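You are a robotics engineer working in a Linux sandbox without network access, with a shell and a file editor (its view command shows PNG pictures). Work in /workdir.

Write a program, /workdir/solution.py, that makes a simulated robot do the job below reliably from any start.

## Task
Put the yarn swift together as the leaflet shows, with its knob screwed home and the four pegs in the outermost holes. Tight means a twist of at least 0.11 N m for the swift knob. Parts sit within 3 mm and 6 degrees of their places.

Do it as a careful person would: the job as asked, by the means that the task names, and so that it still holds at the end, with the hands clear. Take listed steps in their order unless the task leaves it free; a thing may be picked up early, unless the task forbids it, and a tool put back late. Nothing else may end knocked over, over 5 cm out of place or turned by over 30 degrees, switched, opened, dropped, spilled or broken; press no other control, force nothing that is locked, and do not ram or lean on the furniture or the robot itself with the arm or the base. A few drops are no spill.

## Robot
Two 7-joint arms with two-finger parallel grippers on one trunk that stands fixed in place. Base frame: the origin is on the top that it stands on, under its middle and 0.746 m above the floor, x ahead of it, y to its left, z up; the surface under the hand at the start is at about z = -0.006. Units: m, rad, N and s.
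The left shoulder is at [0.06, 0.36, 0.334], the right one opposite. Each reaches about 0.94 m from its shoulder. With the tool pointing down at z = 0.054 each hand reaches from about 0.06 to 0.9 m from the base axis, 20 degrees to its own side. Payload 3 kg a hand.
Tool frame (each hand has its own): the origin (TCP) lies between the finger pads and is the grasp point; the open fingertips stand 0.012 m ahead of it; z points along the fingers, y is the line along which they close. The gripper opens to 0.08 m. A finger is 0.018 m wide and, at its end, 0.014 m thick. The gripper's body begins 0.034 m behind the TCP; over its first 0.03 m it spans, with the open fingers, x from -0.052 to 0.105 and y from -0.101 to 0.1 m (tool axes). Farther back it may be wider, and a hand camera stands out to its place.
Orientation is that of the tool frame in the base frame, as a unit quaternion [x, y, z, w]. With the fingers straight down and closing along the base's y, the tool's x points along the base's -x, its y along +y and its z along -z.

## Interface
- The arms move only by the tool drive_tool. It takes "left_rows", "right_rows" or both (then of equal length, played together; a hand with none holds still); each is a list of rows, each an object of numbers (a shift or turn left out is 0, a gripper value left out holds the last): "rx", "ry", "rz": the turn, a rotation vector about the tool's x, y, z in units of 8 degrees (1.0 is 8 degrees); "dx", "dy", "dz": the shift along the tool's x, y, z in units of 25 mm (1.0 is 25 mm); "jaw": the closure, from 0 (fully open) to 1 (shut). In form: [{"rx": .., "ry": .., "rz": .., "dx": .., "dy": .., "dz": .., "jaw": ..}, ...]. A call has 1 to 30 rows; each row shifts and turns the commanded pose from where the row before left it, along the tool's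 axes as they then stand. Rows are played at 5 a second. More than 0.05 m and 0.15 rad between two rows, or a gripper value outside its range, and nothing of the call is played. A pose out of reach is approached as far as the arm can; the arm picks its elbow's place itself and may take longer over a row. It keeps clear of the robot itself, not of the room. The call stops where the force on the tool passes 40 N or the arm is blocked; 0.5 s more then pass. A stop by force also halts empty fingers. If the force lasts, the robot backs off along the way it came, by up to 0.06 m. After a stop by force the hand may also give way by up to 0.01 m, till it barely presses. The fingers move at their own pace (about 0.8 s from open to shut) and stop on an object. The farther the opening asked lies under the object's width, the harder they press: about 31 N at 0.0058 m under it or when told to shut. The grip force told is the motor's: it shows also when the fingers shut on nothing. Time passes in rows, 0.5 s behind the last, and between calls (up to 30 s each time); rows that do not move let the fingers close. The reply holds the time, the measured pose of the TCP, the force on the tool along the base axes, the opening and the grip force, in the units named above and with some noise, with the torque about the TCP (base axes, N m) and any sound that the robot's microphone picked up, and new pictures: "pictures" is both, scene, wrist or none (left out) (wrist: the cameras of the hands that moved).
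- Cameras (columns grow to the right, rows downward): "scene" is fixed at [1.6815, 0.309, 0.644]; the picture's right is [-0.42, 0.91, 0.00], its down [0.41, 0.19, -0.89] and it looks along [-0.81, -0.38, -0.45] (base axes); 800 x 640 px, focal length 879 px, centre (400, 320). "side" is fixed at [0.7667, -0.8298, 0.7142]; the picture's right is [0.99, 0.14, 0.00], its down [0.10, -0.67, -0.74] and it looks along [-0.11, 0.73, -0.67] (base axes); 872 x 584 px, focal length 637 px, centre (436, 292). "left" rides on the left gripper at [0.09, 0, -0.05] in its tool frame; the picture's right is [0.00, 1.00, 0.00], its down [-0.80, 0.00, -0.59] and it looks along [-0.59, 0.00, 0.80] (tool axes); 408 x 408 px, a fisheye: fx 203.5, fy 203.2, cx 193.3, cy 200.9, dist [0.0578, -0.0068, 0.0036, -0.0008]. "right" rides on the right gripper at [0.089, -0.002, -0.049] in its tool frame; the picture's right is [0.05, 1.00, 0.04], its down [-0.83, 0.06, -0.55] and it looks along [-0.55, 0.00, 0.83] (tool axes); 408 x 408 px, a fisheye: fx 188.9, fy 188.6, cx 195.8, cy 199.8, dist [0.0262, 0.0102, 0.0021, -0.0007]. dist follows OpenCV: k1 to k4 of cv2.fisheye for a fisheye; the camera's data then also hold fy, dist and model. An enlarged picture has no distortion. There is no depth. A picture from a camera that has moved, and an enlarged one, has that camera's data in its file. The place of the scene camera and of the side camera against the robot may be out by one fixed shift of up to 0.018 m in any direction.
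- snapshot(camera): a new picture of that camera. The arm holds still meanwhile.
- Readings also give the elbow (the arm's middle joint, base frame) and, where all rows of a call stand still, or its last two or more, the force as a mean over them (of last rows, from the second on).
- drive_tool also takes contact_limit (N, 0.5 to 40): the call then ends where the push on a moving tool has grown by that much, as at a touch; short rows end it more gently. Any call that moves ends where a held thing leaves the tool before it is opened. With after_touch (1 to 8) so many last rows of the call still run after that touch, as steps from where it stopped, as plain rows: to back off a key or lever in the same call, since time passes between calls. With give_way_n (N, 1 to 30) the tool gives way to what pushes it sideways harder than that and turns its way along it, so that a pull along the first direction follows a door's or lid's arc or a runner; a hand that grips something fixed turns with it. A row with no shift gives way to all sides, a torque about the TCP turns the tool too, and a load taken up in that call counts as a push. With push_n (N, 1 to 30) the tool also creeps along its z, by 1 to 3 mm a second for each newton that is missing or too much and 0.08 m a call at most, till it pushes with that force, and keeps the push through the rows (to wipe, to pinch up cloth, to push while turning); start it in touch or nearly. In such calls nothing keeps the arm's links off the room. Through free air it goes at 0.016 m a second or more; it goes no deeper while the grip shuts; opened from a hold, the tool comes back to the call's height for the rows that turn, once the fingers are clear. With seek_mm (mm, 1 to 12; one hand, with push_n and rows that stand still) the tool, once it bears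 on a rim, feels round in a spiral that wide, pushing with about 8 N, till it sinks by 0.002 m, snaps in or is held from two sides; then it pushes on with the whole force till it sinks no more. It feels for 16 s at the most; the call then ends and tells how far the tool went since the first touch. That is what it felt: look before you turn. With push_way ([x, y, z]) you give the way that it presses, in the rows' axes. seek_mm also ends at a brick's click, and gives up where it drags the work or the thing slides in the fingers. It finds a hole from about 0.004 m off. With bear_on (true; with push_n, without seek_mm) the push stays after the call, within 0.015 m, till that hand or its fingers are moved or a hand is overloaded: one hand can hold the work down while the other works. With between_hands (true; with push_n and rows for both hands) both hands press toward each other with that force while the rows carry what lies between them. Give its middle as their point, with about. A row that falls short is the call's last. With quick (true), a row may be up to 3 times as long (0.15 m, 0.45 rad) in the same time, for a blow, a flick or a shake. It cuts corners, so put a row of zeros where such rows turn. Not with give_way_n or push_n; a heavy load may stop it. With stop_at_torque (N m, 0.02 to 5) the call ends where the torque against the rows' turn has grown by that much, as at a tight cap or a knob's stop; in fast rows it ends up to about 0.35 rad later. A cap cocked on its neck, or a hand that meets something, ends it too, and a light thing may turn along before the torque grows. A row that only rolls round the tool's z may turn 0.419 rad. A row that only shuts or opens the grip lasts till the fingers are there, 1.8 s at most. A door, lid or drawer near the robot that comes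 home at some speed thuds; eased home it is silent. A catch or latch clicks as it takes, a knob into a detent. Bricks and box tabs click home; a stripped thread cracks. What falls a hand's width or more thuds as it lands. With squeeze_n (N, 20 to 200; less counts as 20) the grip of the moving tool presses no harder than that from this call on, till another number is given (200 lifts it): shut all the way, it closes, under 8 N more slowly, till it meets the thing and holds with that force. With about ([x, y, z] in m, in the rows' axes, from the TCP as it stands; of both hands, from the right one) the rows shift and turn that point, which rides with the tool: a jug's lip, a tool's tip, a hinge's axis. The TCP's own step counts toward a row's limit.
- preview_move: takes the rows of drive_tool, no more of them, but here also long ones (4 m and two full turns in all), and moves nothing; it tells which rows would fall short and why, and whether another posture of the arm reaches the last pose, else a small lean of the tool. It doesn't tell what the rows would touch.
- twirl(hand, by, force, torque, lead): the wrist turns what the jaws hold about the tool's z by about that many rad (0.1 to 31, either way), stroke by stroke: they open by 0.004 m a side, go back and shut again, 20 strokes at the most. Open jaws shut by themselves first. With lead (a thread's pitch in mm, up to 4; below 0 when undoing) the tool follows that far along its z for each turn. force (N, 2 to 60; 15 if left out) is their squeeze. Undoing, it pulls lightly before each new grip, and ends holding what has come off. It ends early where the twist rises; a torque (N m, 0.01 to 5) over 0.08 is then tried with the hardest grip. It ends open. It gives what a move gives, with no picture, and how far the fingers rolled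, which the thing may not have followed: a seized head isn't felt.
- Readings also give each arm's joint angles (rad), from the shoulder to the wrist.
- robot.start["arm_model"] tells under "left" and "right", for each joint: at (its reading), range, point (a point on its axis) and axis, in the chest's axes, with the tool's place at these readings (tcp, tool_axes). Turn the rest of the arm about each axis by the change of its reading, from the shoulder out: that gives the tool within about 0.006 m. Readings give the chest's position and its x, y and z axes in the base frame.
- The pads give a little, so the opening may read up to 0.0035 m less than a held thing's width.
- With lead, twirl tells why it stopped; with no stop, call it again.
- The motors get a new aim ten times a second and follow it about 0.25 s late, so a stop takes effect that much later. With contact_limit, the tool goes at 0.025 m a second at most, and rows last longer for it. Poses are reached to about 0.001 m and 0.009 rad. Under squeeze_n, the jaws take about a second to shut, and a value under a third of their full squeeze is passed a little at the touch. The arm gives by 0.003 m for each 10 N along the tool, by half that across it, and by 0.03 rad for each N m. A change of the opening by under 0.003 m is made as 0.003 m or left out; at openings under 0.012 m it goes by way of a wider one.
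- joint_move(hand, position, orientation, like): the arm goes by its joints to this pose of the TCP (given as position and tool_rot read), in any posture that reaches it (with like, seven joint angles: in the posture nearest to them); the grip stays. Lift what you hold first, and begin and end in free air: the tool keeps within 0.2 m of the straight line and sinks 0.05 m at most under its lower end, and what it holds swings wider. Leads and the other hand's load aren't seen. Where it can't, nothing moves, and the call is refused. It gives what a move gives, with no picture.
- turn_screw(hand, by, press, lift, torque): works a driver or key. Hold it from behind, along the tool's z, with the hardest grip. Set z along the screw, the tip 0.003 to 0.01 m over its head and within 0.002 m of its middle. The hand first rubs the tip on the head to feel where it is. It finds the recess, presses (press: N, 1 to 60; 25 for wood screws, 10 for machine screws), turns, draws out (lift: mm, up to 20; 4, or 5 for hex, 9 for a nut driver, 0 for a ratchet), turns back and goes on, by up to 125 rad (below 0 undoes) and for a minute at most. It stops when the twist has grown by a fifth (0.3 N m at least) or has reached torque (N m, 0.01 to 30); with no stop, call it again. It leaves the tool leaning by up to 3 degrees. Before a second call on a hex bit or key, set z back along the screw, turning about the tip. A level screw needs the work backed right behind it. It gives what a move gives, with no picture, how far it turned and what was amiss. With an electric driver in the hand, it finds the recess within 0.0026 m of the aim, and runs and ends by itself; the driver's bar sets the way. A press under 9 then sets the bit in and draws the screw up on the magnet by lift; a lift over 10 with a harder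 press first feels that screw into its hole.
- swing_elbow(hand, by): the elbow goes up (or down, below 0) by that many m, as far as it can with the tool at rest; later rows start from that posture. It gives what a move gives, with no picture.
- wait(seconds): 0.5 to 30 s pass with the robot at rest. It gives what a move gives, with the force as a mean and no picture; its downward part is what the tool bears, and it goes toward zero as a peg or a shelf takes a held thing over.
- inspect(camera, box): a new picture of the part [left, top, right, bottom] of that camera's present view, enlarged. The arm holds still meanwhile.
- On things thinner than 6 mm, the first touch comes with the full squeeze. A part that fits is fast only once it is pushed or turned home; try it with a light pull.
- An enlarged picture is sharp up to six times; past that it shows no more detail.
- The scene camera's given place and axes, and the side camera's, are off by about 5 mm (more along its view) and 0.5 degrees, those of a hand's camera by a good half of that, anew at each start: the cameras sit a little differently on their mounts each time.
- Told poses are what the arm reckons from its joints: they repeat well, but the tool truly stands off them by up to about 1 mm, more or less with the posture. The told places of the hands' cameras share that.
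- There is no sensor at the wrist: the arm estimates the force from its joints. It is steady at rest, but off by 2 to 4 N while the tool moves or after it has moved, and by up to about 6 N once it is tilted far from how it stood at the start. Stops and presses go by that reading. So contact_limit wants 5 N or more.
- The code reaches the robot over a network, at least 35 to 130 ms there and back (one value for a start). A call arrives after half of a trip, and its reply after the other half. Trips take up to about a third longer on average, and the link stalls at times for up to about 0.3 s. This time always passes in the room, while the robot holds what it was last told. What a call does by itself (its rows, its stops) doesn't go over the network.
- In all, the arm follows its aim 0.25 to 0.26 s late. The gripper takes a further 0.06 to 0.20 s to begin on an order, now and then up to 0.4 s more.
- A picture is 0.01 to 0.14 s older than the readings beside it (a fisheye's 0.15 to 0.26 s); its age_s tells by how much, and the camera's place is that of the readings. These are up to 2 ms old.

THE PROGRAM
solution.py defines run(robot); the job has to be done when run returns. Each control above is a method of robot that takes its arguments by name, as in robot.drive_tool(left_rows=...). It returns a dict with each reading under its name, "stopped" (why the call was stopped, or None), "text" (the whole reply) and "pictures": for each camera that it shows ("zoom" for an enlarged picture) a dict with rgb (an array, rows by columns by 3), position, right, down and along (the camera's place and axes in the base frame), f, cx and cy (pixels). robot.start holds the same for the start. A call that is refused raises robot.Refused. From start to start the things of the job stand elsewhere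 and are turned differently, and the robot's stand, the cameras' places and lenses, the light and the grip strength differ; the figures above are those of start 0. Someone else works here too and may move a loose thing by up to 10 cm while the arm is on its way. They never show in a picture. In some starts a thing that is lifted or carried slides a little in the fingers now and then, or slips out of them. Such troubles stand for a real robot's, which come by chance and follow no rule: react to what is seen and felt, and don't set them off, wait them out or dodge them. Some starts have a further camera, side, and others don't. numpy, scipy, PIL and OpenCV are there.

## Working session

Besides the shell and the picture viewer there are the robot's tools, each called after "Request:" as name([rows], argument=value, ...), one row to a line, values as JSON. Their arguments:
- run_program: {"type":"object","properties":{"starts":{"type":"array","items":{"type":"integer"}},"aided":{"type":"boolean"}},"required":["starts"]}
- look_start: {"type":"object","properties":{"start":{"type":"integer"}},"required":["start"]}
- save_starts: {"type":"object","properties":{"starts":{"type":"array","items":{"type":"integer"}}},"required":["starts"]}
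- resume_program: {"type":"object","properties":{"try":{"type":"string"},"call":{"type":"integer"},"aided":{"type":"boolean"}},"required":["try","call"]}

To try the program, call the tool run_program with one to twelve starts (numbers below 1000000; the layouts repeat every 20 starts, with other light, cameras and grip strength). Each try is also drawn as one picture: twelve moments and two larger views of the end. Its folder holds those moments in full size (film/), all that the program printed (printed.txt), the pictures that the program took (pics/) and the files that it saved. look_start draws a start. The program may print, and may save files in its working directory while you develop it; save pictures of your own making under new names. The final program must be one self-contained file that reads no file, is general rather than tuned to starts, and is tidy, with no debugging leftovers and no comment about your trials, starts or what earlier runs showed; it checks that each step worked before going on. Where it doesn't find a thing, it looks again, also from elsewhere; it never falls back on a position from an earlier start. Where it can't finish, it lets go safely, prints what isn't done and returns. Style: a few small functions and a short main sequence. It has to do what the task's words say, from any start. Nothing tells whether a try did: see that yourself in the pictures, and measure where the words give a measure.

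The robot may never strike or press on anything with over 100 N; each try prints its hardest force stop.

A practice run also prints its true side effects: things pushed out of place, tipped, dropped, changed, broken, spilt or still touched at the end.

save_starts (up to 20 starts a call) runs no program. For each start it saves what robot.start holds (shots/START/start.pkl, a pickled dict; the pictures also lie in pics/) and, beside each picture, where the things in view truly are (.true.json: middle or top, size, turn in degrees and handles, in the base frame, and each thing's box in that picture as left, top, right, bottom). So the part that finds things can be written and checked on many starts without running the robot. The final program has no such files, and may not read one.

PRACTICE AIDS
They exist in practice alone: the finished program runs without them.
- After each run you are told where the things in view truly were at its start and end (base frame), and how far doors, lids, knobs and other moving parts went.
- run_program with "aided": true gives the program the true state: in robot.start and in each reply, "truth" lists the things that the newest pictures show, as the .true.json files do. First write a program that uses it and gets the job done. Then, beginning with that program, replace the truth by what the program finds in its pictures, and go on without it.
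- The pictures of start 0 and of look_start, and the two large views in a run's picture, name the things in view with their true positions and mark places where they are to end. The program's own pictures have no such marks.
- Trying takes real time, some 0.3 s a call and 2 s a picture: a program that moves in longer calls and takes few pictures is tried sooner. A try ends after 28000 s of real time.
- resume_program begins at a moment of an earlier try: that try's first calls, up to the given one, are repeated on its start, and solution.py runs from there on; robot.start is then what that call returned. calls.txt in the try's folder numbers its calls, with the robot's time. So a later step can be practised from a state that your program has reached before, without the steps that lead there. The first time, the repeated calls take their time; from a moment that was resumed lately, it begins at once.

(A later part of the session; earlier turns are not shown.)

```bash
cd /workdir && cat src/60_search.py src/65_look.py
```

```text
# ---------------------------------------------------------------- searching

def level_grid(frame, half, cell):
    """Points in the xy plane of a frame, to the given distances from its origin."""
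    grid = np.mgrid[-half[0]:half[0]:cell, -half[1]:half[1]:cell, 0:1]
    return apply(frame, np.moveaxis(grid, 0, -1)[:, :, 0])


def find_board(view, frame):
    """The green board, as far as its colour tells, in the plane of a frame."""
    grid = level_grid(frame, (0.7, 0.7), 4 * MM)
    colours, inside = view.colours(grid)
    greenness = np.log(colours + 10) @ [-0.75, 1, -0.25]
    green = inside & (greenness > np.percentile(greenness[inside], [25, 96]).mean())
    green = ndimage.binary_opening(green, iterations=2)
    patches = ndimage.label(ndimage.binary_dilation(green, iterations=6))[0]
    points = grid[green & (patches == np.bincount(patches[green], minlength=1).argmax())]
    middle, (length, width), angle = cv2.minAreaRect(points[:, :2].astype(np.float32))
    yaw = wrap((angle + 90 * (length < width)) * DEG, np.pi)
    return Part(BOARD, shift([*middle, frame[2, 3]]) @ turn(yaw * Z), USUAL_SIZE)


def find_leaflet(board, views):
    """The leaflet: the best fit among the places round the board where a panel is paler
    than the table along its lower edge and its sides."""
    model = Part(LEAFLET, shift(-8 * MM * Z) @ turn(-LEAFLET_LEAN * X))
    paths = (np.array([(x, 0, 200), (x, 0, z), (0, 0, z), (-x, 0, z), (-x, 0, 200)])
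             for x, z in ((192, 20), (228, -16)))
    rims = [model.point(np.vstack(np.linspace(path[:-1], path[1:], 6))) for path in paths]

    def paleness(places):
        axes = Rotation.from_rotvec(-places[:, 2:] * Z).as_matrix()
        origins = (places * [1, 1, 0] + board.pose[:3, 3])[:, None]
        total = 0
        for view in views:
            (paper, seen), (table, also) = (view.colours(rim @ axes + origins) for rim in rims)
            bluer = np.log((paper + 10) / (table + 10)) @ [-1, 0, 1]
            total = total + (seen * also * bluer.clip(-0.1, 0.1)).sum(1)
        return total

    fits = []
    for sector in np.arange(0, 2 * np.pi, 0.5):
        out, bearing, yaw = np.mgrid[0.24:0.55:0.02, sector:sector + 0.5:0.06, -0.9:0.9:0.1].reshape(3, -1)
        places = np.c_[-out * np.sin(bearing), out * np.cos(bearing), bearing + yaw]
        x, y, yaw = places[paleness(places).argmax()]
        guess = model.at(shift(board.pose[:3, 3] + [x, y, 0]) @ turn(yaw * Z) @ model.pose)
        fits += [fit(guess, views, (), np.array([12, 12, 2]) * MM, np.array([0.5, 2, 3]) * DEG)
                 for _ in range(2)]
    return best_fit(fits)


def edge_field(views, grid):
    """The edges that the views agree on in a level grid, as strength * exp(2i * direction)."""
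    field, count = np.zeros(grid.shape[:2], np.complex64), 0.3
    for view in views:
        colours, inside = view.colours(grid)
        levels = np.log(colours + 25)
        tensor = ((cv2.Sobel(levels, -1, 1, 0) - 1j * cv2.Sobel(levels, -1, 0, 1)) ** 2).sum(-1)
        field, count = field + inside * tensor / (abs(tensor) + 0.15), count + inside
    field = field / count.astype(np.float32)
    return ndimage.gaussian_filter(field, 0.7) - ndimage.gaussian_filter(field, 6)


def likely_places(model, views, frame, half, count):
    """Where, turned about the vertical, a model's level edges best match those in the views.

    The model is posed relative to the frame; so many copies are given in the base frame.
    """
    seen = model.outline(100 * Z)
    points, tangents = model.point(model.shape.points[seen]), model.shape.tangents[seen] @ model.axes.T
    points, tangents = (values[abs(tangents[:, 2]) < 0.4] for values in (points, tangents))
    cell = max(1.8, model.shape.size / 110) * MM
    grid = level_grid(frame, half, cell)
    size = [fft.next_fast_len(n) for n in grid.shape[:2]]
    layer = np.round((points[:, 2] - np.median(points[:, 2])) / 0.025)
    layers = [layer == number for number in np.unique(layer)]
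    spectra = [fft.fft2(edge_field(views, grid + np.median(points[among, 2]) * Z), size)
               for among in layers]
    upright = abs(model.pose[2, 2]) > 0.99
    yaws = np.arange(0, model.kind.period + 1e-6 if upright else 2 * np.pi, 3 * cell / MM / model.shape.size)
    best, best_yaw = np.full(size, -np.inf), np.zeros(size)
    for yaw in yaws:
        spin, total = turn(yaw * Z), 0
        cells = np.round(apply(spin, points)[:, :2] / cell).astype(int) % size
        directions = (apply(spin, tangents) @ [1, 1j, 0]) ** 2
        for among, spectrum in zip(layers, spectra):
            template = np.zeros(size, np.complex64)
            template[tuple(cells[among].T)] = directions[among]
            total = total + spectrum * fft.fft2(template).conj()
        score = fft.ifft2(total).real
        best, best_yaw = np.maximum(best, score), np.where(score > best, yaw, best_yaw)
    peaks = np.argwhere(best == ndimage.maximum_filter(best, 9))
    peaks = peaks[np.argsort(-best[tuple(peaks.T)])[:count]]
    return [model.at(frame @ shift([*(peak * cell - half), 0]) @ turn(best_yaw[tuple(peak)] * Z) @ model.pose)
            for peak in peaks]


def resting(kind, roll, scale):
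    """A part rolled onto one of its sides, lying at the origin."""
    part = Part(kind, turn(roll * X), scale)
    return part.at(shift(-np.r_[part.centre[:2], part.cloud[:, 2].min()]) @ part.pose)


def coincide(first, second):
    """Whether much of either part lies within the bounds of the other."""
    def share(part, other):
        points, (low, high) = other.local(part.cloud), other.shape.bounds
        return ((points > low - 2) & (points < high + 2)).all(1).mean()

    return max(share(first, second), share(second, first)) > 0.4


def search(models, views, known, frame, half=(0.6, 0.34)):
    """Fits of models that rest somewhere in the plane of a frame and are no known thing;
    the best first, and one to a place."""
    def is_new(part, things):
        return not any(coincide(part, thing) for thing in things)

    fits = [fit(guess, views, known, turns=turns * DEG)
            for model in models
            for guess in likely_places(model, views, frame, half, 24 if model.kind is PEG else 8)
            if is_new(guess, known) for turns in (3, 10)]
    distinct = []
    for found in sorted(fits, key=lambda found: -found.support):
        if is_new(found.part, known + [other.part for other in distinct]):
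            distinct.append(found)
    return distinct


# ---------------------------------------------------------------- keeping track of things

SLIDE = np.array([3, 3, 0.5]) * MM
SPIN = np.array([0.1, 0.1, 4]) * DEG
TWIRLED = np.array([1, 1, 15]) * DEG
ROLLS = {"spacer": (90,), "ring": (90,), "knob": (55, 90, 170), "peg": (89,)}


def measure(bench, part, views, shifts=3 * MM, turns=5 * DEG):
    """Correct a part's pose by pictures; False if it is not about where it was."""
    found = best_fit(fit(part, views, bench.others(part), share * shifts, share * turns)
                     for share in (0.4, 1, 1, 2))
    if found.support > 0.52:
        part.pose = found.part.pose
    return found.support > 0.52


def is_seen(bench, part, views):
    return fit(part, views, bench.others(part), 1.5 * MM, 1.5 * DEG).support > 0.45


def lay_down(bench, part, views):
    """Take a loose part to lie flat if the pictures agree, and never below the floor."""
    floor = bench.obstacles().floor
    level = part.at(turn_about(part.centre, swing(part.axes[:, 2], Z)) @ part.pose)
    level.pose = above(level.pose, (floor(level.cloud) - level.cloud[:, 2]).max())
    flat = fit(level, views, bench.others(part), SLIDE, SPIN)
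    if flat.support > fit(part, views, bench.others(part), MM, DEG).support - 0.04:
        part.pose = flat.part.pose
    part.pose = above(part.pose, (floor(part.cloud) - part.cloud[:, 2]).max(initial=0))


def survey(bench, stations, height=0.38, spin=0.0):
    """Overlapping pictures of the board and its surroundings, and whole pictures."""
    tiles, wholes = [], []
    for hand, along in itertools.product(bench.hands, stations):
        point = apply(bench.board.pose, along * X)
        if hand is bench.nearest_hand(point) or norm((point - hand.shoulder)[:2]) < 0.86:
            go_to_view(bench, hand, point, height, spin)
            tiles += [hand.look(point + side * bench.board.axes[:, 1], 0.18) for side in (-0.12, 0.12)]
            wholes.append(hand.look())
    return tiles, wholes


def calibrate_on_foot(bench, hand, foot):
    """Refine a camera's mount, and the kit's size and height, by views all round the foot."""
    views = []
    for spin in (-90 * DEG, 0, 90 * DEG):
        go_to_view(bench, hand, foot.point(SPINDLE_TOP * Z), 0.08, spin)
        views += hand.look_at(foot, 0.006)
    found = best_fit(fit(foot, views, bench.others(foot), stretch=0.02, mount=(0.4 * MM, 0.3 * DEG))
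                     for _ in range(6))
    if found.support < 0.65:
        raise Trouble("the spindle foot is not where it was")
    hand.mount = found.correction @ hand.mount
    foot.pose, foot.scale = found.part.pose, found.part.scale
    bench.board.pose[2, 3], bench.board.scale = foot.pose[2, 3], foot.scale


def find_workplace(bench, spin):
    """Find the board, the leaflet behind it and the spindle foot on it; the foot."""
    scene = bench.robot.snapshot(camera="scene")["pictures"]["scene"]
    bench.board = find_board(View(scene, camera_pose(scene), np.eye(4)), shift(0.65 * X))
    hand = bench.nearest_hand(bench.board.centre)
    go_to_view(bench, hand, bench.board.centre, 0.45, spin)
    bench.board = board = find_board(hand.look(), bench.board.pose)
    tiles, wholes = survey(bench, (-0.2, 0, 0.2), 0.38, spin)
    leaflet = find_leaflet(board, wholes)
    feet = [fit(found.part, tiles, stretch=0.02) for height in (-6 * MM, 6 * MM) for found in
            search([resting(FOOT, 0, board.scale)], tiles, [], above(board.pose, height))[:3]]
    if leaflet.support < 0.55 or best_fit(feet).support < 0.4:
        raise Trouble("the leaflet or the spindle foot cannot be seen")
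    if board.local(leaflet.part.centre)[1] < 0:
        board.pose = board.pose @ turn(np.pi * Z)
    bench.things = [leaflet.part, best_fit(feet).part]
    return bench.things[-1]


def get_bearings(bench, spin):
    """Calibrate both hand cameras and find the work."""
    for hand in bench.hands:
        hand.drive(above(hand.aim, 0.4 - hand.aim[2, 3]) @ turn(spin * Z))
        hand.rest()
        if not hand.calibrate_on_pads():
            raise Trouble(f"the {hand.side} camera does not make out its fingers")
    foot = find_workplace(bench, spin)
    for hand in reversed(bench.hands):
        calibrate_on_foot(bench, hand, foot)
    bench.swift = [foot]


def locate_board(bench, views):
    """Fit the board's outline, and place the peg rack that is part of it."""
    board = best_fit(fit(bench.board, views, bench.things, np.array([reach, reach, 0]) * MM, 1.5 * DEG * Z)
                     for reach in (3, 6, 6, 12, 12)).part
    rack = Part(RACK, board.pose @ shift(RACK_ON_BOARD * board.scale * MM), board.scale)
    bench.board, bench.things = board, bench.others(*bench.loose(RACK)) + [rack]


def level_move(before, after, turning=True):
    """The move in the plane of the board that takes a part from one pose to another."""
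    yaw = turning * wrap(heading(after.axes[:, 0]) - heading(before.axes[:, 0]), np.pi)
    return shift((after.centre - before.centre) * [1, 1, 0]) @ turn_about(before.centre, yaw * Z)


def locate_swift(bench, views):
    """Find the swift anew, by its topmost bar, if it is not where it was."""
    bar = bench.mounted(*BARS)[-1]
    if is_seen(bench, bar, views):
        return
    found = search([resting(bar.kind, 0, bar.scale)], views, bench.loose(LEAFLET, RACK),
                   above(bench.board.pose, bar.kind.seat * bar.scale * MM))
    if not found or found[0].support < 0.45:
        raise Trouble("the swift cannot be found")
    change = level_move(bar, found[0].part)
    for part in bench.swift:
        part.pose = change @ part.pose


def missing_kinds(bench):
    kinds = [CROSS, LOWER_ARM, UPPER_ARM, SPACER, RING, KNOB, PEG]
    return [kind for kind in kinds
            for _ in range((4 if kind is PEG else 1) - sum(part.kind is kind for part in bench.things))]


def find_upright(bench, kind, views):
    found = search([resting(kind, 0, bench.board.scale)], views, bench.things, bench.board.pose)
    return found[0].part if found and found[0].support > 0.56 else None


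def find_fallen(bench, kind, views):
    """Look closely at the places where a part may lie on any of its sides."""
    rolls = (0, *ROLLS.get(kind.name, (90, 180, 270)))
    models = [resting(kind, roll * DEG, bench.board.scale) for roll in rolls]
    for guess, *_ in search(models, views, bench.things, above(bench.board.pose, -3 * MM))[:3]:
        hand, size, close = bench.nearest_hand(guess.centre), guess.shape.size * MM, []
        for spin in (-35 * DEG, 35 * DEG):
            go_to_view(bench, hand, guess.centre, 0.2 + size / 3, spin)
            close.append(hand.look(guess.centre, size / 2 + 0.02))
        floor = shift([*guess.centre[:2], bench.obstacles().floor(guess.centre)])
        found = best_fit([fit(guess, close, bench.things, turns=10 * DEG)]
                         + search(models, close, bench.things, floor, (size, size)))
        if found.support > 0.6:
            return found.part
    return None


def find_on_swift(bench, kind, _):
    """Look closely for a part that is due next, in its seat or caught above it."""
    for seat in open_seats(bench, kind) if kind is bench.due else ():
        guesses = [Part(kind, above(pose_of(seat), height), bench.board.scale) for height in (0, *seat.ledges)]
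        hand = bench.nearest_hand(guesses[0].centre)
        go_to_view(bench, hand, guesses[0].centre, 0.17)
        views = hand.look_at(guesses[0], 0.02)
        found = best_fit(fit(guess, views, bench.things, turns=turns)
                         for guess in guesses for turns in (SPIN, TWIRLED))
        if found.support > 0.65:
            return found.part
    return None


def take_stock(bench):
    """Look over the bench, from more sides if need be, until every part is accounted for."""
    views = []
    for height, spin in ((0.38, 0), (0.32, 50 * DEG), (0.32, -50 * DEG)):
        tiles, wholes = survey(bench, (-0.33, -0.11, 0.1, 0.3), height, spin)
        if not views:
            locate_board(bench, wholes)
            locate_swift(bench, tiles)
            for part in bench.loose(*STACK, PEG) + bench.mounted(PEG):
                if not bench.holder(part) and not is_seen(bench, part, tiles):
                    bench.forget(part)
        views += tiles
        for find in (find_upright, find_on_swift, find_fallen):
            for kind in missing_kinds(bench):
                if part := find(bench, kind, views):
                    lay_down(bench, part, views)
                    bench.things.append(part)
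        if not missing_kinds(bench):
            return
    raise Trouble(f"the {missing_kinds(bench)[0].name} cannot be found")
```

```bash
cd /workdir && cat src/70_plan.py src/80_moves.py
```

```text
# ---------------------------------------------------------------- choosing a grasp

Plan = namedtuple("Plan", "cost hand grip")
NO_PLAN = Plan(np.inf, None, None)
Seat = namedtuple("Seat", "place anchor ledges", defaults=(None, ()))
STANDOFF = 0.07
HOVER = 0.035


def seat_of(bench, kind, hole=0):
    """Where a part belongs: its pose in the frame of the part that it is placed by, and the
    heights above that at which it may catch."""
    foot, size = bench.swift[0], bench.board.scale * MM
    ledges = [height * size for height in kind.ledges]
    across = turn((kind in (CROSS, UPPER_ARM)) * np.pi / 2 * Z)
    arms = bench.mounted(*ARMS)
    if kind is PEG and len(arms) == 2:
        place = np.array([OUTER_HOLE * (-1) ** (hole // 2), 0, PEG.seat - LOWER_ARM.seat])
        return Seat(shift(place * size), arms[hole % 2], ledges)
    if kind is UPPER_ARM and arms:
        return Seat(across, arms[0], ledges)
    return Seat(shift(kind.seat * size * Z) @ across, foot, ledges)


def pose_of(seat):
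    return seat.anchor.pose @ seat.place if seat.anchor else seat.place


def open_seats(bench, kind):
    """The seat for a kind of part; for a peg the empty holes, the farthest from the rack first."""
    seats = [seat_of(bench, kind, hole) for hole in range(4 if kind is PEG else 1)]
    seats.sort(key=lambda seat: -distance(pose_of(seat), bench.loose(RACK)[0].pose))
    return [seat for seat in seats
            if all(distance(peg.pose, pose_of(seat)) > 0.06 for peg in bench.mounted(PEG))]


def hover_height(seat):
    return max(seat.ledges, default=0) + HOVER


def jaw_gap(part):
    return (part.kind.width * part.scale + 13) * MM


def is_fallen(part):
    return part.kind not in BARS and part.axes[2, 2] < 0.8


def grasp_frames(part, floor):
    """Upright frames at a part's grasp points, in its own frame, each with its cost."""
    for x, z, cost in part.kind.grips:
        if not is_fallen(part):
            yield shift(np.array([x, 0, z]) * part.scale * MM), cost
            continue
        point = part.point([x, 0, z])
        point[2] = max(point[2], floor(point) + 16.5 * MM)
        for yaw in heading(part.axes[:, 2]) + np.array([0, np.pi]):
            yield inv(part.pose) @ shift(point) @ turn(yaw * Z), cost


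def holds(part, floor):
    """Tool poses on a part, in its frame, each with what speaks against it; the best first."""
    boxes = np.concatenate([hand_boxes(jaw_gap(part)), CAMERA_BOXES])
    options = []
    for (frame, cost), pitch in itertools.product(grasp_frames(part, floor), range(-60, 61, 15)):
        hold = frame @ turn(pitch * DEG * Y) @ POINT_DOWN
        if box_distance(part.at(inv(hold)).cloud / MM, boxes).min() > 2:
            options.append((cost + (pitch / 30) ** 2, hold))
    return sorted(options, key=lambda option: option[0])


def suits_mounting(part, hold):
    """A part has to be held from above, near its middle, and the knob along its axis."""
    return hold[2, 2] < -np.cos((3 if part.kind is KNOB else 65) * DEG) and abs(hold[0, 3]) < 0.11


def approach_cost(hand, tool, gap, rise, obstacles, limit):
    """How tight it is to bring the hand straight down to a pose; infinite above the limit."""
    tools = [shift(height * Z) @ tool for height in np.linspace(0, rise, 4)]
    room = np.inf
    for pose in tools:
        room = min(room, obstacles.hand_room(pose, gap)) if hand.arm.may_reach(pose) else 0
        if room < 1.2 * MM or 12 * MM / (room + 3 * MM) > limit:
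            return np.inf
    postures = [hand.arm.solve(pose) for pose in (tools[0], tools[-1])]
    if any(joints is None for joints in postures) or obstacles.arm_room(hand.arm, postures[0]) < 0.015:
        return np.inf
    twist = abs(postures[0][6] - hand.arm.limits[6].mean())
    return 12 * MM / (room + 3 * MM) + 0.1 / (min(map(hand.arm.room, postures)) + 0.04) + 0.05 * twist


def best_spin(hand, part, hold, rise, obstacles, limit):
    """Among the turns that leave a part alike, the one that suits a hold best, and its cost."""
    best, period = (np.inf, np.eye(4)), part.kind.period or 15 * DEG
    for angle in np.arange(0, 2 * np.pi - 1e-6, period):
        spin = turn(angle * Z)
        cost = approach_cost(hand, part.pose @ spin @ hold, jaw_gap(part), rise, obstacles, limit)
        if cost < limit:
            best, limit = (cost, spin), cost
    return best


def plan_transfer(hands, part, seat, obstacles, limit=12.0):
    """The best way to take a part so that it can be lowered into a seat, or NO_PLAN."""
    def placing(hand, hold, limit):
        if seat.anchor and not suits_mounting(part, hold):
            return np.inf
        return best_spin(hand, part.at(pose_of(seat)), hold, hover_height(seat), obstacles, limit)[0]

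    best = NO_PLAN
    for hand in hands:
        if hand.load is part:
            return Plan(0, hand, hand.grip) if placing(hand, hand.grip, limit) < limit else NO_PLAN
    if obstacles.covers(part):
        return NO_PLAN
    for (cost, hold), hand in itertools.product(holds(part, obstacles.floor), hands):
        if cost > limit - 0.6:
            break
        taking, spin = best_spin(hand, part, hold, STANDOFF, obstacles, limit - cost - 0.3)
        if taking < limit and (total := cost + taking + placing(hand, hold, limit - cost - taking)) < limit:
            best, limit = Plan(total, hand, spin @ hold), total
    return best


def taker(bench, part, things):
    """A hand that could pick a part up from among those things, or None."""
    return plan_transfer(bench.hands, part, Seat(part.pose), Obstacles(bench.board, things)).hand


def moved_swift(bench, offset, angle):
    """The parts of the swift as they would be with it shifted and its arms turned."""
    turning = turn_about(bench.swift[0].centre, angle * Z)
    return [part.at(shift(offset) @ (turning @ part.pose if part.kind in (*ARMS, PEG) else part.pose))
            for part in bench.swift]


def arm_to_move_by(bench, offset, angle):
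    """A mounted arm by which the swift can be moved so, with its place afterwards; or None."""
    for arm, moved in zip(bench.swift, moved_swift(bench, offset, angle)):
        seat = Seat(moved.pose)
        if arm.kind in ARMS and plan_transfer(bench.hands, arm, seat, bench.obstacles(arm)) is not NO_PLAN:
            return arm, seat
    return None


def way_to_uncover(bench, part):
    """The least shift of the swift and turn of its arms that lets a hand at a part, or None."""
    def room(offset, angle):
        cloud = np.vstack([other.cloud for other in moved_swift(bench, offset, angle)])
        return around.tree.query(cloud)[0].min()

    around = bench.obstacles(*bench.swift)
    moves = itertools.product(np.arange(-4, 5) * 45, (-80, -40, 0, 40), (-45, -22, 0, 22, 45))
    for along, across, degrees in sorted(moves, key=norm)[1:]:
        offset, angle = bench.board.axes @ [along, across, 0] * MM, degrees * DEG
        if (np.all(abs(bench.board.local(bench.swift[0].centre + offset))[:2] < [290, 55])
                and all(room(share * offset, share * angle) > min(0.012, 0.9 * room(0 * offset, 0))
                        for share in (1, 0.75, 0.5, 0.25))
                and taker(bench, part, bench.others(part, *bench.swift) + moved_swift(bench, offset, angle))
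                and arm_to_move_by(bench, offset, angle)):
            return offset, angle
    return None


def parts_to_come(bench, kind):
    """The parts that are still to be mounted before one of this kind, as they will sit."""
    earlier = itertools.takewhile(lambda other: other is not kind, STACK[len(bench.swift):])
    return [Part(other, pose_of(seat_of(bench, other)), bench.board.scale) for other in earlier]


def is_handy(bench, part, pose):
    """Whether a part at that pose is out of the swift's way and can be mounted in its turn."""
    to_come = parts_to_come(bench, part.kind)
    gone = bench.loose(*(other.kind for other in to_come))
    obstacles = Obstacles(bench.board, bench.others(part, *gone) + to_come)
    if min(Obstacles(bench.board, to_come).lift_rooms(part.at(pose))) < 6 * MM:
        return False
    return any(plan_transfer(bench.hands, part.at(pose), seat, obstacles, 7.0) is not NO_PLAN
               for seat in open_seats(bench, part.kind))


def free_spots(bench, part, hand):
    """Poses in which a part could lie on the board, the roomiest and easiest for a hand first."""
    crowd = Obstacles(bench.board, bench.others(part) + parts_to_come(bench, RING))
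    lying = resting(part.kind, 89 * DEG * (part.kind is PEG), part.scale).pose
    yaws = range(0, 360 if is_fallen(part) or part.kind is PEG else 180 if part.kind in BARS else 1, 30)
    spots = []
    for along, across, yaw in itertools.product(np.arange(-8, 9) * 0.04, np.arange(-4, 5) * 0.028, yaws):
        spot = part.at(bench.board.pose @ shift([along, across, 0]) @ turn(yaw * DEG * Z) @ lying)
        room = crowd.part_room(spot.at(above(spot.pose, 3 * MM)))
        if room > 0.015 and np.mean(crowd.floor(spot.cloud) < bench.board.pose[2, 3] - MM) < 0.2:
            strain = (norm((spot.centre - hand.shoulder)[:2]) - 0.52) ** 2
            spots.append((strain - min(crowd.lift_rooms(spot)) + RANDOM.uniform(0, 0.01), spot.pose))
    return [pose for _, pose in sorted(spots, key=lambda spot: spot[0])]


def spot_aside(bench, part, hand):
    """A free spot that a part can be moved to and mounted from, or None.

    A fallen knob or spacer is set down leaning, so that it topples towards upright."""
    spots, obstacles = free_spots(bench, part, hand)[:120], bench.obstacles(part)
    for lean in (30, 110) if is_fallen(part) and part.kind is not PEG else (0,):
        for pose in spots:
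            seat = Seat(pose @ resting(part.kind, lean * DEG, part.scale).pose)
            if plan_transfer(bench.hands, part, seat, obstacles) is not NO_PLAN and is_handy(bench, part, pose):
                return seat
    return None


# ---------------------------------------------------------------- handling parts

TOUCH = 7


def confirm(bench, hand, part):
    """Measure a part from where the hand is; the pictures. A loose part that is gone is forgotten."""
    hand.rest()
    views = hand.look_at(part, 0.008)
    if not measure(bench, part, views):
        if part not in bench.swift:
            bench.forget(part)
        raise Trouble(f"the {part.kind.name} is not where it was")
    return views


def approach(bench, part, seat):
    """Bring a hand over a part and measure it there; the plan for taking it, or NO_PLAN."""
    plan = plan_transfer(bench.hands, part, seat, bench.obstacles(part))
    for _ in range(4):
        if plan is NO_PLAN or plan.hand.load:
            return plan
        hand = plan.hand
        bench.travel(hand, above(part.pose @ plan.grip, STANDOFF))
        lay_down(bench, part, confirm(bench, hand, part))
        grasp, obstacles = part.pose @ plan.grip, bench.obstacles(part)
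        if approach_cost(hand, grasp, jaw_gap(part), STANDOFF, obstacles, np.inf) == np.inf:
            plan = plan_transfer(bench.hands, part, seat, obstacles)
        elif distance(above(grasp, STANDOFF), hand.aim) < 0.008:
            return plan
    return NO_PLAN


def reach_for(part, plan):
    """Lower the open fingers round a part."""
    hand, grasp = plan.hand, part.pose @ plan.grip
    hand.set_gap(jaw_gap(part))
    hand.drive(shift(0.05 * unit(Z - grasp[2, 1] * grasp[:3, 1])) @ grasp)
    hand.drive(grasp, 0.025, contact_limit=TOUCH)
    if distance(hand.tool, grasp) > 2.5 * MM:
        raise Trouble(f"the fingers met something beside the {part.kind.name}")


def take(bench, part, plan):
    """Grip a part, once the camera has seen that it is still between the fingers."""
    hand = plan.hand
    reach_for(part, plan)
    confirm(bench, hand, part)
    hand.set_gap(0)
    if abs(hand.gap - part.kind.width * part.scale * MM) > 3.5 * MM:
        raise Trouble(f"the fingers missed the {part.kind.name}")
    hand.load, hand.grip, hand.source = part, plan.grip, hand.aim


def let_go(hand, rise):
    hand.set_gap(hand.gap + 0.012)
    hand.load = None
    hand.drive(above(hand.aim, rise), 0.08)
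    hand.rest()


def put_back(bench, hand):
    """Set the load down by touch where it was taken from."""
    part = hand.load
    bench.travel(hand, above(hand.source, LIFT))
    hand.drive(hand.source, 0.02, contact_limit=TOUCH)
    let_go(hand, LIFT)
    bench.forget(part)


def check_load(bench, hand):
    part = hand.load
    if hand.gap < 0.6 * part.kind.width * MM:
        hand.load = None
        bench.forget(part)
        raise Trouble(f"the {part.kind.name} slipped out of the fingers")


def measure_load(bench, hand):
    """Measure how the held part sits in the fingers."""
    hand.rest()
    check_load(bench, hand)
    part = hand.load
    views = hand.look_at(part)
    if not measure(bench, part, views):
        views = hand.look_at(part, 0.025)
        slides = (shift(RANDOM.normal(0, 6 * MM, 3) * [1, 0, 1]) @ turn(RANDOM.normal(0, 12 * DEG) * Y)
                  for _ in range(60))
        part.pose = best_fit(fit(part.at(hand.tool @ slide @ inv(hand.grip)), views)
                             for slide in slides).part.pose
        if not measure(bench, part, views):
            put_back(bench, hand)
            raise Trouble(f"the {part.kind.name} sat badly in the fingers")
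    hand.grip = inv(part.pose) @ views[0].tool


def measure_swift(bench, hand, part, shifts=SLIDE, turns=SPIN):
    """Measure one part of the swift, and move the others along with it."""
    before = part.at(part.pose)
    if not measure(bench, part, hand.look_at(part), shifts, turns):
        return False
    for other in bench.swift:
        if other is not part:
            turning = part.kind is FOOT or part.kind in ARMS and other.kind in (*ARMS, PEG)
            other.pose = level_move(before, part, turning) @ other.pose
    return True


def review_swift(bench):
    """Measure the arms, and how the feet are turned under them, from above; the hand that did."""
    foot, cross, arm = bench.mounted(FOOT, CROSS, LOWER_ARM)
    hand = bench.nearest_hand(foot.centre)
    go_to_view(bench, hand, foot.centre, 0.3)
    in_place = measure_swift(bench, hand, arm)
    views, others = [hand.look(foot.point(20 * Z), 0.12)], bench.others(foot, cross)
    feet = best_fit(fit(foot.at(foot.pose @ turn(yaw * DEG * Z)), views, others, SLIDE, SPIN)
                    for yaw in range(-40, 41, 5))
    if not in_place or feet.support < 0.52:
        raise Trouble("the swift is not where it was")
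    cross.pose, foot.pose = level_move(foot, feet.part) @ cross.pose, feet.part.pose
    return hand


def tool_at_seat(hand, seat):
    """The nearest tool pose at which the load is in its seat."""
    period = hand.load.kind.period
    twist = heading((inv(pose_of(seat)) @ hand.load.pose)[:3, 0])
    return pose_of(seat) @ turn((twist - wrap(twist, period) if period else twist) * Z) @ hand.grip


def carry(bench, hand, seat):
    """Lift the load, bring it over a seat, and measure both there."""
    part, height = hand.load, hover_height(seat)
    if distance(hand.aim, hand.source) < 0.01:
        hand.drive(above(hand.aim, LIFT), 0.06)
    check_load(bench, hand)
    cost, spin = best_spin(hand, part.at(pose_of(seat)), hand.grip, height, bench.obstacles(part), np.inf)
    if cost == np.inf:
        raise Trouble(f"the {part.kind.name} cannot be put there as it is held")
    hover = above(pose_of(seat) @ spin @ hand.grip, height)
    if part.kind in BARS and seat.anchor:
        hover = hover @ shift(0.045 * np.sign(hover[:3, 1] @ (hand.shoulder - hover[:3, 3])) * Y)
    bench.travel(hand, hover)
    measure_load(bench, hand)
    if seat.anchor and not measure_swift(bench, hand, seat.anchor):
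        raise Trouble("the swift is not where it was")
    hand.drive(above(tool_at_seat(hand, seat), height - 0.015))


def wiggle_past(hand, seat, ledge, misses):
    goal = tool_at_seat(hand, seat)
    hand.drive(above(goal, ledge + 3 * MM), 0.025, contact_limit=TOUCH)
    hand.drive(above(goal, max(ledge - 4 * MM, 0)), 0.002, (0.7 + 0.3 * misses) * MM, contact_limit=TOUCH)


def lower_past(bench, hand, seat, ledge):
    """Lower the load past a height at which it may catch, and try anew while it does."""
    for misses in range(6):
        wiggle_past(hand, seat, ledge, misses)
        measure_load(bench, hand)
        if hand.load.pose[2, 3] - pose_of(seat)[2, 3] < max(ledge - 2 * MM, 1.3 * MM):
            return
        hand.drive(above(hand.aim, 4 * MM))
        hand.rest()
        measure_swift(bench, hand, seat.anchor)
    raise Trouble(f"the {hand.load.kind.name} keeps catching")


def twist_down(hand, seat, depth):
    """Twist a peg to and fro down its snug hole. As the arms tip under it, the hand goes
    that far past the seat and comes back."""
    goal, hole = tool_at_seat(hand, seat), pose_of(seat)[:3, 3]
    heights = np.arange(hand.aim[2, 3] - goal[2, 3], -depth, -0.3 * MM)
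    hand.follow([turn_about(hole, 10 * DEG * np.sin(row * np.pi / 4) * Z) @ above(goal, height)
                 for row, height in enumerate(heights)], contact_limit=10)
    hand.drive(above(goal, max(hand.aim[2, 3] - goal[2, 3], 0)), 0.01)
    hand.rest()


def press_home(bench, hand, seat):
    """Press a peg in until the camera sees its shoulder on the arm."""
    peg, mouth = hand.load, seat.ledges[0]
    wiggle_past(hand, seat, mouth, 0)
    for misses in range(4):
        twist_down(hand, seat, (12 + 2 * misses) * peg.scale * MM)
        check_load(bench, hand)
        views, tipped = hand.look_at(peg), seat.anchor.at(seat.anchor.pose)
        measure(bench, peg, views)
        hand.grip = inv(peg.pose) @ views[0].tool
        tipped = best_fit(fit(tipped, views, [peg], reach * MM) for reach in (2, 4, 8)).part
        proud = (inv(tipped.pose @ seat.place) @ peg.pose)[2, 3]
        if proud < 1.5 * MM:
            return
        if proud > mouth - 2 * MM:
            hand.drive(above(tool_at_seat(hand, seat), mouth + 0.01), 0.02)
            raise Trouble("the peg missed its hole")


def put_in(bench, hand, seat):
    if not seat.anchor:
        hand.drive(tool_at_seat(hand, seat), 0.012, contact_limit=TOUCH)
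        hand.rest()
    elif hand.load.kind is PEG:
        press_home(bench, hand, seat)
    else:
        for ledge in (*seat.ledges, 0):
            lower_past(bench, hand, seat, ledge)
        if hand.load.kind is KNOB:
            hand.twirl(7)


def is_stuck(part, seat):
    return part.kind is PEG and distance(part.pose, pose_of(seat)) < 0.014


def transfer(bench, part, seat):
    """Take a part, put it in a seat and measure it there; False if that is out of reach."""
    plan = approach(bench, part, seat)
    if plan is NO_PLAN:
        return False
    hand = plan.hand
    if not hand.load:
        take(bench, part, plan)
    if not is_stuck(part, seat):
        carry(bench, hand, seat)
    put_in(bench, hand, seat)
    let_go(hand, max(hover_height(seat), STANDOFF))
    if seat.anchor:
        measure_swift(bench, hand, seat.anchor)
    if not measure(bench, part, hand.look_at(part), turns=TWIRLED if part.kind is KNOB else 5 * DEG):
        bench.forget(part)
        raise Trouble(f"the {part.kind.name} did not stay where it was put")
    return True


def move_swift(bench, offset, angle):
    """Grip a mounted arm, and so slide the swift over the board and turn its arms."""
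    handle = arm_to_move_by(bench, offset, angle)
    if not handle or (plan := approach(bench, *handle)) is NO_PLAN:
        raise Trouble("no hand can get at the arms")
    hand, arm = plan.hand, handle[0]
    reach_for(arm, plan)
    hand.set_gap(0)
    hand.follow([shift(share * offset) @ turn_about(arm.centre, share * angle * Z) @ hand.aim
                 for share in np.linspace(0, 1, 30)], contact_limit=15)
    for part, moved in zip(bench.swift, moved_swift(bench, offset, angle)):
        part.pose = moved.pose
    let_go(hand, LIFT)
    review_swift(bench)


def draw_nearer(bench, bar):
    """Hook an open finger behind a bar that lies too far off, near one end, and pull it in."""
    def way(hand, x, yaw, pitch):
        frame = shift(bar.point([x, 0, 19])) @ turn((heading(bar.axes[:, 0]) + yaw * DEG) * Z)
        pull = shift(0.05 * np.sign(bar.local(hand.shoulder)[1]) * bar.axes[:, 1] * [1, 1, 0])
        return [place @ turn(share * pitch * DEG * Y) @ POINT_DOWN
                for place, share in ((frame, 1), (pull @ frame, 0.75))]

    def cost(option):
        return sum(approach_cost(option[0], tool, OPEN, HOVER, obstacles, np.inf) for tool in way(*option))

    end, obstacles = bar.shape.bounds[1, 0] - 43, bench.obstacles(bar)
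    yaws = (-145, -140, -40, -35, 35, 40, 140, 145)
    best = min(itertools.product(bench.hands, (-end, end), yaws, np.arange(-45, 46, 2.5)), key=cost)
    hand = best[0]
    if cost(best) == np.inf:
        raise Trouble(f"no hand can get at the {bar.kind.name}")
    bench.travel(hand, above(way(*best)[0], STANDOFF))
    hand.set_gap(OPEN)
    lay_down(bench, bar, confirm(bench, hand, bar))
    all(hand.drive(tool, 0.025, contact_limit=TOUCH) for tool in way(*best))
    let_go(hand, STANDOFF)
    bench.forget(bar)
```

```bash
cd /workdir && cat src/90_job.py tail_log.py tail_dev.py g.sh t12.py
```

```text
# ---------------------------------------------------------------- the job

TIGHT = 0.17


def is_seated(part, seat):
    error = inv(pose_of(seat)) @ part.pose
    if part.kind is KNOB:
        return norm(error[:2, 3]) < 5 * MM and abs(error[2, 3]) < 12 * MM
    twist = wrap(heading(error[:3, 0]), np.pi) if part.kind in BARS else 0
    return (norm(error[:2, 3]) < 2.7 * MM and -3 * MM < error[2, 3] < 2.3 * MM
            and error[2, 2] > np.cos(4 * DEG) and abs(twist) < 4 * DEG)


def get_at(bench, part):
    """The hand that can take a part, once a far bar is drawn in or the swift is moved off it."""
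    if hand := bench.holder(part) or taker(bench, part, bench.others(part)):
        return hand
    if part.kind in BARS and not taker(bench, part, []):
        draw_nearer(bench, part)
        raise Trouble(f"the {part.kind.name} had to be drawn nearer")
    if bench.mounted(*ARMS) and (way := way_to_uncover(bench, part)):
        move_swift(bench, *way)
    return taker(bench, part, bench.others(part))


def move_aside(bench, part):
    """Move a part to a spot that it can be mounted from, if a hand can."""
    hand = get_at(bench, part)
    spot = hand and spot_aside(bench, part, hand)
    return spot and transfer(bench, part, spot)


def make_way(bench):
    """Move the parts that would be under the swift or out of reach when their turn comes."""
    for part in sorted(bench.loose(*STACK, PEG), key=lambda part: not bench.holder(part)):
        if bench.holder(part) and part.kind is bench.due:
            return
        if bench.holder(part) or not is_handy(bench, part, part.pose):
            move_aside(bench, part)


def mount_next(bench):
    """Put a part of the kind that is due into its seat; False if no hand can."""
    def effort(part, seat):
        return 0 if is_stuck(part, seat) else plan_transfer(bench.hands, part, seat, bench.obstacles(part)).cost

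    kind, seats, parts = bench.due, open_seats(bench, bench.due), bench.next_parts()
    for seat in sorted(seats, key=lambda seat: not any(is_stuck(part, seat) for part in parts)):
        part = min(parts, key=lambda part: effort(part, seat))
        if part.kind is kind and (is_seated(part, seat) or transfer(bench, part, seat)):
            if not is_seated(part, seat):
                raise Trouble(f"the {kind.name} does not sit right")
            bench.swift.append(part)
            return True
    return False


def run_down(bench, hand):
    """Twirl the knob down its thread until it is felt and seen to bear on the ring."""
    foot, knob = bench.mounted(FOOT, KNOB)
    grasp = shift(-knob.centre) @ hand.aim
    for _ in range(10):
        at_seat = hand.twirl(10)
        hand.rest()
        if not measure_swift(bench, hand, knob, 2 * MM, TWIRLED):
            raise Trouble("the knob is not where it was")
        wound = rotvec_of(inv(grasp) @ hand.aim)[2]
        hand.drive(shift(knob.centre) @ grasp @ turn(wrap(wound, KNOB.period) * Z))
        if at_seat and foot.local(knob.pose[:3, 3])[2] < KNOB_HOME + 2:
            return
    raise Trouble("the knob does not run down its thread")


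def twist_knob(hand):
    """Turn the knob on a little, bearing down so that the feet stay; the twist that it took."""
    height = hand.tool[2, 3]
    hand.set_gap(0)
    hand.play([{}] * 6 + [{"rz": 0.5 / 8}] * 10, push_n=5)
    loaded = hand.reading("moment")[2]
    hand.set_gap(hand.gap + 0.012)
    twist, hand.aim = loaded - hand.reading("moment")[2], hand.tool
    hand.drive(above(hand.aim, height - hand.aim[2, 3]))
    return twist


def screw_home(bench):
    """Run the knob down, then tighten it until the twist has read high enough three times."""
    arm, knob = bench.mounted(UPPER_ARM, KNOB)
    plan = approach(bench, knob, seat_of(bench, KNOB))
    if plan is NO_PLAN:
        raise Trouble("the knob cannot be reached")
    reach_for(knob, plan)
    run_down(bench, plan.hand)
    twists = []
    while sum(twist >= TIGHT for twist in twists) < 3:
        if len(twists) == 20:
            raise Trouble("the knob does not get tight")
        twists.append(twist_knob(plan.hand))
    bench.tight = True
    let_go(plan.hand, STANDOFF)
    measure_swift(bench, plan.hand, arm, turns=TWIRLED)


def check_result(bench):
    """See that the knob and all pegs are in their places, and line the arms up with the feet."""
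    foot, arm = bench.mounted(FOOT, LOWER_ARM)
    for _ in range(3):
        hand = review_swift(bench)
        for part in bench.mounted(KNOB, PEG):
            if not is_seen(bench, part, hand.look_at(part)):
                raise Trouble(f"a {part.kind.name} has left its place")
        askew = wrap(heading(foot.axes[:, 0]) - heading(arm.axes[:, 0]), np.pi)
        if abs(askew) < 2.5 * DEG:
            return
        move_swift(bench, np.zeros(3), askew)
    raise Trouble("the arms do not stay in line with the feet")


def assemble(bench, attempt):
    if not bench.swift:
        get_bearings(bench, 0.4 * np.sin(2 * attempt))
    take_stock(bench)
    while len(bench.mounted(PEG)) < 4:
        if bench.due in BARS:
            make_way(bench)
        if bench.due is PEG and not bench.tight:
            screw_home(bench)
        if not (mount_next(bench) or move_aside(bench, bench.next_parts()[0]) and mount_next(bench)):
            raise Trouble(f"no hand can bring the {bench.due.name} to its place")
    check_result(bench)


def back_off(bench):
    """Draw the hands up from the work, leaving behind anything but a known load."""
    for hand in bench.hands:
        hand.rest()
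        with suppress(Trouble):
            if hand.load:
                check_load(bench, hand)
        if hand.aim[2, 3] < 0.2:
            if not hand.load:
                hand.set_gap(hand.gap + 0.012)
            hand.drive(above(hand.aim, LIFT), 0.06)


def finish(bench):
    """Put back what is still held, or else set it down below, and take the hands away."""
    for hand in bench.hands:
        with suppress(Trouble):
            if hand.load:
                put_back(bench, hand)
        with suppress(Trouble):
            bench.park(hand)
        if hand.load:
            hand.drive(above(hand.aim, -hand.aim[2, 3]), 0.025, contact_limit=TOUCH)
            let_go(hand, 0.25)


def run(robot):
    bench = Bench(robot)
    for attempt in range(12):
        try:
            assemble(bench, attempt)
            print("The swift is assembled, with its knob tight and four pegs in the outer holes.")
            break
        except Trouble as trouble:
            print(f"Looking again, as {trouble}.")
            back_off(bench)
    else:
        undone = [kind.name for kind in STACK[max(len(bench.swift), 1):]]
        undone += ["tightening"] * (not bench.tight) + ["peg"] * (4 - len(bench.mounted(PEG)))
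        print("Not done:", ", ".join(undone or ["the last check"]))
    finish(bench)
import pickle as _pickle, time as _time
np.set_printoptions(suppress=True,linewidth=200)
LOG=[]; _NV=[0]
def _show(p): return f"{p.kind.name} {(p.pose[:3,3]/MM).round(1)} tilt {(p.pose[:2,2]/DEG).round(1)} yaw {heading(p.pose[:3,0])/DEG:.1f}"
def _delta(a,b): return f"d {((b[:3,3]-a[:3,3])/MM).round(2)} r {(rotvec_of(b@inv(a))/DEG).round(2)}"
_measure=measure; _best_fit=best_fit; _last=[None]
def best_fit(fits):
    _last[0]=_best_fit(fits); return _last[0]
def measure(bench,part,views,*a,**k):
    before=part.pose; ok=_measure(bench,part,views,*a,**k); f=_last[0]
    print(f'  #{len(LOG)} measure {ok} {f.support:.2f}',_show(f.part),_delta(before,f.part.pose))
    LOG.append(dict(kind=part.kind.name,scale=part.scale,before=before,after=f.part.pose,support=f.support,args=a,views=[v.number for v in views],others=[(o.kind.name,o.pose,o.scale) for o in bench.others(part)]))
    return ok
_look=Hand.look; VIEWS=[]
def look(self,*a,**k):
    v=_look(self,*a,**k); v.number=len(VIEWS)
    VIEWS.append(({k:x for k,x in v.picture.items() if k!='rgb'},v.tool,v.mount,self.gap,self.side)); return v
Hand.look=look
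_drive=Hand.drive
def drive(self,goal,*a,**k):
    ok=_drive(self,goal,*a,**k)
    print(f"  t{self.reply['time_s']} drive {self.side} {ok} {(goal[:3,3]/MM).round()} {_delta(goal,self.tool)} F {self.reading('wrist_force')} gap {self.gap/MM:.1f} {self.reply['stopped'] or ''} {self.reply.get('sound') or ''}")
    return ok
Hand.drive=drive
_jump=Hand.jump
def jump(self,goal):
    _jump(self,goal)
    print(f"  t{self.reply['time_s']} jump {self.side} {(goal[:3,3]/MM).round()} yaw {heading(-goal[:3,0])/DEG:.0f} lean {np.arccos(min(1,-goal[2,2]))/DEG:.0f} gap {self.gap/MM:.1f} dq {abs(self.arm.solve(goal)-self.reading('joint angles')).max():.2f}")
Hand.jump=jump
_set_gap=Hand.set_gap
def set_gap(self,g,*a,**k):
    _set_gap(self,g,*a,**k); print(f"  t{self.reply['time_s']} gap {g/MM:.1f} -> {self.gap/MM:.1f} grip {self.reading('grasp_force')} F {self.reading('wrist_force')} {self.reply['stopped'] or ''}")
Hand.set_gap=set_gap
def dump():
    _pickle.dump((LOG,VIEWS),open('log.pkl','wb')); print('\n'*3000)
import traceback as _tb
def _wrap(name,fmt):
    f=globals()[name]
    def g(*a,**k):
        t=_time.process_time(); print('>>',name,*[x.kind.name if isinstance(x,Part) else x.name for x in a if isinstance(x,(Part,Kind))])
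        r=f(*a,**k)
        if fmt: print('<<',name,fmt(r,*a),f'cpu {_time.process_time()-t:.1f}')
        return r
    globals()[name]=g
_pl=lambda r,*a: 'NO_PLAN' if r is NO_PLAN else f'{r.hand.side} {r.cost:.1f} {(r.grip[:3,3]/MM).round()} pitch {np.arccos(-r.grip[2,2].clip(-1,1))/DEG:.0f}'
for _n,_f in dict(approach=_pl,take_stock=None,find_workplace=lambda r,*a:_show(r)+f' {r.scale:.3f}',calibrate_on_foot=lambda r,b,h,f:f'{_last[0].support:.2f} {_delta(np.eye(4),_last[0].correction)} {_show(f)} {f.scale:.4f}',
    locate_board=lambda r,b,v:f'{_last[0].support:.2f} '+_show(b.board),spot_aside=lambda r,*a:r and (r.place[:3,3]/MM).round(),transfer=lambda r,b,p,s:f'{r} {_show(p)} off {(inv(pose_of(s))@p.pose)[:3,3].round(4)/MM}',
    draw_nearer=None,press_home=lambda r,b,h,s:f'{_last[0].support:.2f} {_show(_last[0].part)} off {(inv(_last[0].part.pose@s.place)@h.load.pose)[:3,3].round(4)/MM}',find_on_swift=lambda r,*a:r and _show(r),twist_knob=lambda r,*a:round(r,2),screw_home=None,check_result=None,find_fallen=lambda r,*a:r and _show(r),
    search=lambda r,*a:' | '.join(f'{f.support:.2f} {_show(f.part)}' for f in r[:2]),find_leaflet=lambda r,*a:f'{r.support:.2f} {_show(r.part)}').items(): _wrap(_n,_f)
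_twirl=Hand.twirl
def twirl(self,*a):
    r=_twirl(self,*a); print(f"  t{self.reply['time_s']} twirl {r} rolled {self.reply.get('fingers rolled')} strokes {self.reply.get('strokes')} {self.reply['stopped']}"); return r
Hand.twirl=twirl
def wiggle_past(h,s,l,m,_f=wiggle_past):
    print(f'  ledge {l/MM:.0f} miss {m}'); return _f(h,s,l,m)
def follow(self,poses,_f=Hand.follow,**k):
    r=_f(self,poses,**k)
    if k.get('contact_limit')==10: print(f"  t{self.reply['time_s']} press {r} {_delta(poses[-1],self.tool)} F {self.reading('wrist_force')} {self.reply['stopped'] or ''}")
    return r
Hand.follow=follow
def is_seen(bench,part,views,_f=is_seen):
    r=_f(bench,part,views); print('  seen',r,part.kind.name,round(fit(part,views,bench.others(part),1.5*MM,1.5*DEG).support,2)); return r
def _truth(robot):
    for t in robot.snapshot(camera='scene').get('truth',[]): print('TRUTH',t['name'],t['centre'],t.get('yaw'),t.get('tilt'))
def back_off(bench,_f=back_off):
    _f(bench); _truth(bench.robot)
def rest(self,_f=Hand.rest):
    _f(self)
    if self.reply['time_s']>2400: raise RuntimeError('too long')
Hand.rest=rest
_run=run
def run(robot):
    try: _run(robot)
    except Exception: print('CRASH'); _tb.print_exc(file=__import__('sys').stdout)
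    _truth(robot); print('CPU',_time.process_time()); dump()
#!/bin/bash
# usage: g.sh RUN
for d in runs/$1_start*; do echo "== $d"; grep -e 'Looking again' -e CRASH -e 'Not done' -e 'miss [1-9]' -e 'measure False' $d/printed.txt | cut -c1-130 | uniq -c | head -${2:-14}; echo "   twists" $(grep '<< twist_knob' $d/printed.txt | cut -d' ' -f3); done
from lib import *
import lib
L=pickle.load(open('layouts.pkl','rb'))
K={k.name:k for k in (FOOT,CROSS,SPACER,LOWER_ARM,UPPER_ARM,RING,KNOB,PEG,RACK,BOARD,LEAFLET)}
class R: pass
def bench_of(s):
    r=R(); r.start=pickle.load(open(f'shots/{s}/start.pkl','rb')); b=Bench(r)
    P=[Part(K[n],p.copy(),sc) for n,p,sc in L[s]]; b.board=P[0]; b.things=P[1:]; b.swift=[p for p in P if p.kind is FOOT]
    b.board.pose[2,3]=b.swift[0].pose[2,3]
    for p in b.things[2:]: p.pose=shift((b.obstacles().floor(p.cloud)-p.cloud[:,2]).max(initial=0)*Z)@p.pose
    return b
out=[]
def transfer(b,part,seat):
    plan=plan_transfer(b.hands,part,seat,b.obstacles(part))
    if plan is NO_PLAN: out.append(part.kind.name[:2]+' NONE'); return False
    g=plan.grip; pitch=np.arccos(-g[2,2].clip(-1,1))/DEG
    out.append(f"{part.kind.name[:2] if seat.anchor else '>'+part.kind.name[:2].upper()} {plan.hand.side[0]}{plan.cost:.1f}"+(f" x{abs(g[0,3])/MM:.0f}" if part.kind in BARS else '')+(f" p{pitch:.0f}" if pitch>1 else ''))
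    part.pose=pose_of(seat); return True
def fake_draw(b,bar):
    h=b.nearest_hand(bar.centre); sx=np.sign(bar.local(h.shoulder)[0]); sy=np.sign(bar.local(h.shoulder)[1])
    bar.pose=turn_about(bar.point([-86*sx,0,0]),sx*sy*0.042/0.2*Z)@bar.pose; out.append('DRAW')
if __name__=='__main__':
  lib.transfer=transfer; lib.take_stock=lib.check_result=lambda b:None; lib.screw_home=lambda b:setattr(b,'tight',True); lib.draw_nearer=fake_draw
  for s in map(int,sys.argv[1:]):
    b=bench_of(s); out.clear(); t=time.time()
    for a in range(4):
        try: assemble(b,a); break
        except Trouble as e: out.append(str(e))
    print(s,'|'.join(out),round(time.time()-t),flush=True)
```

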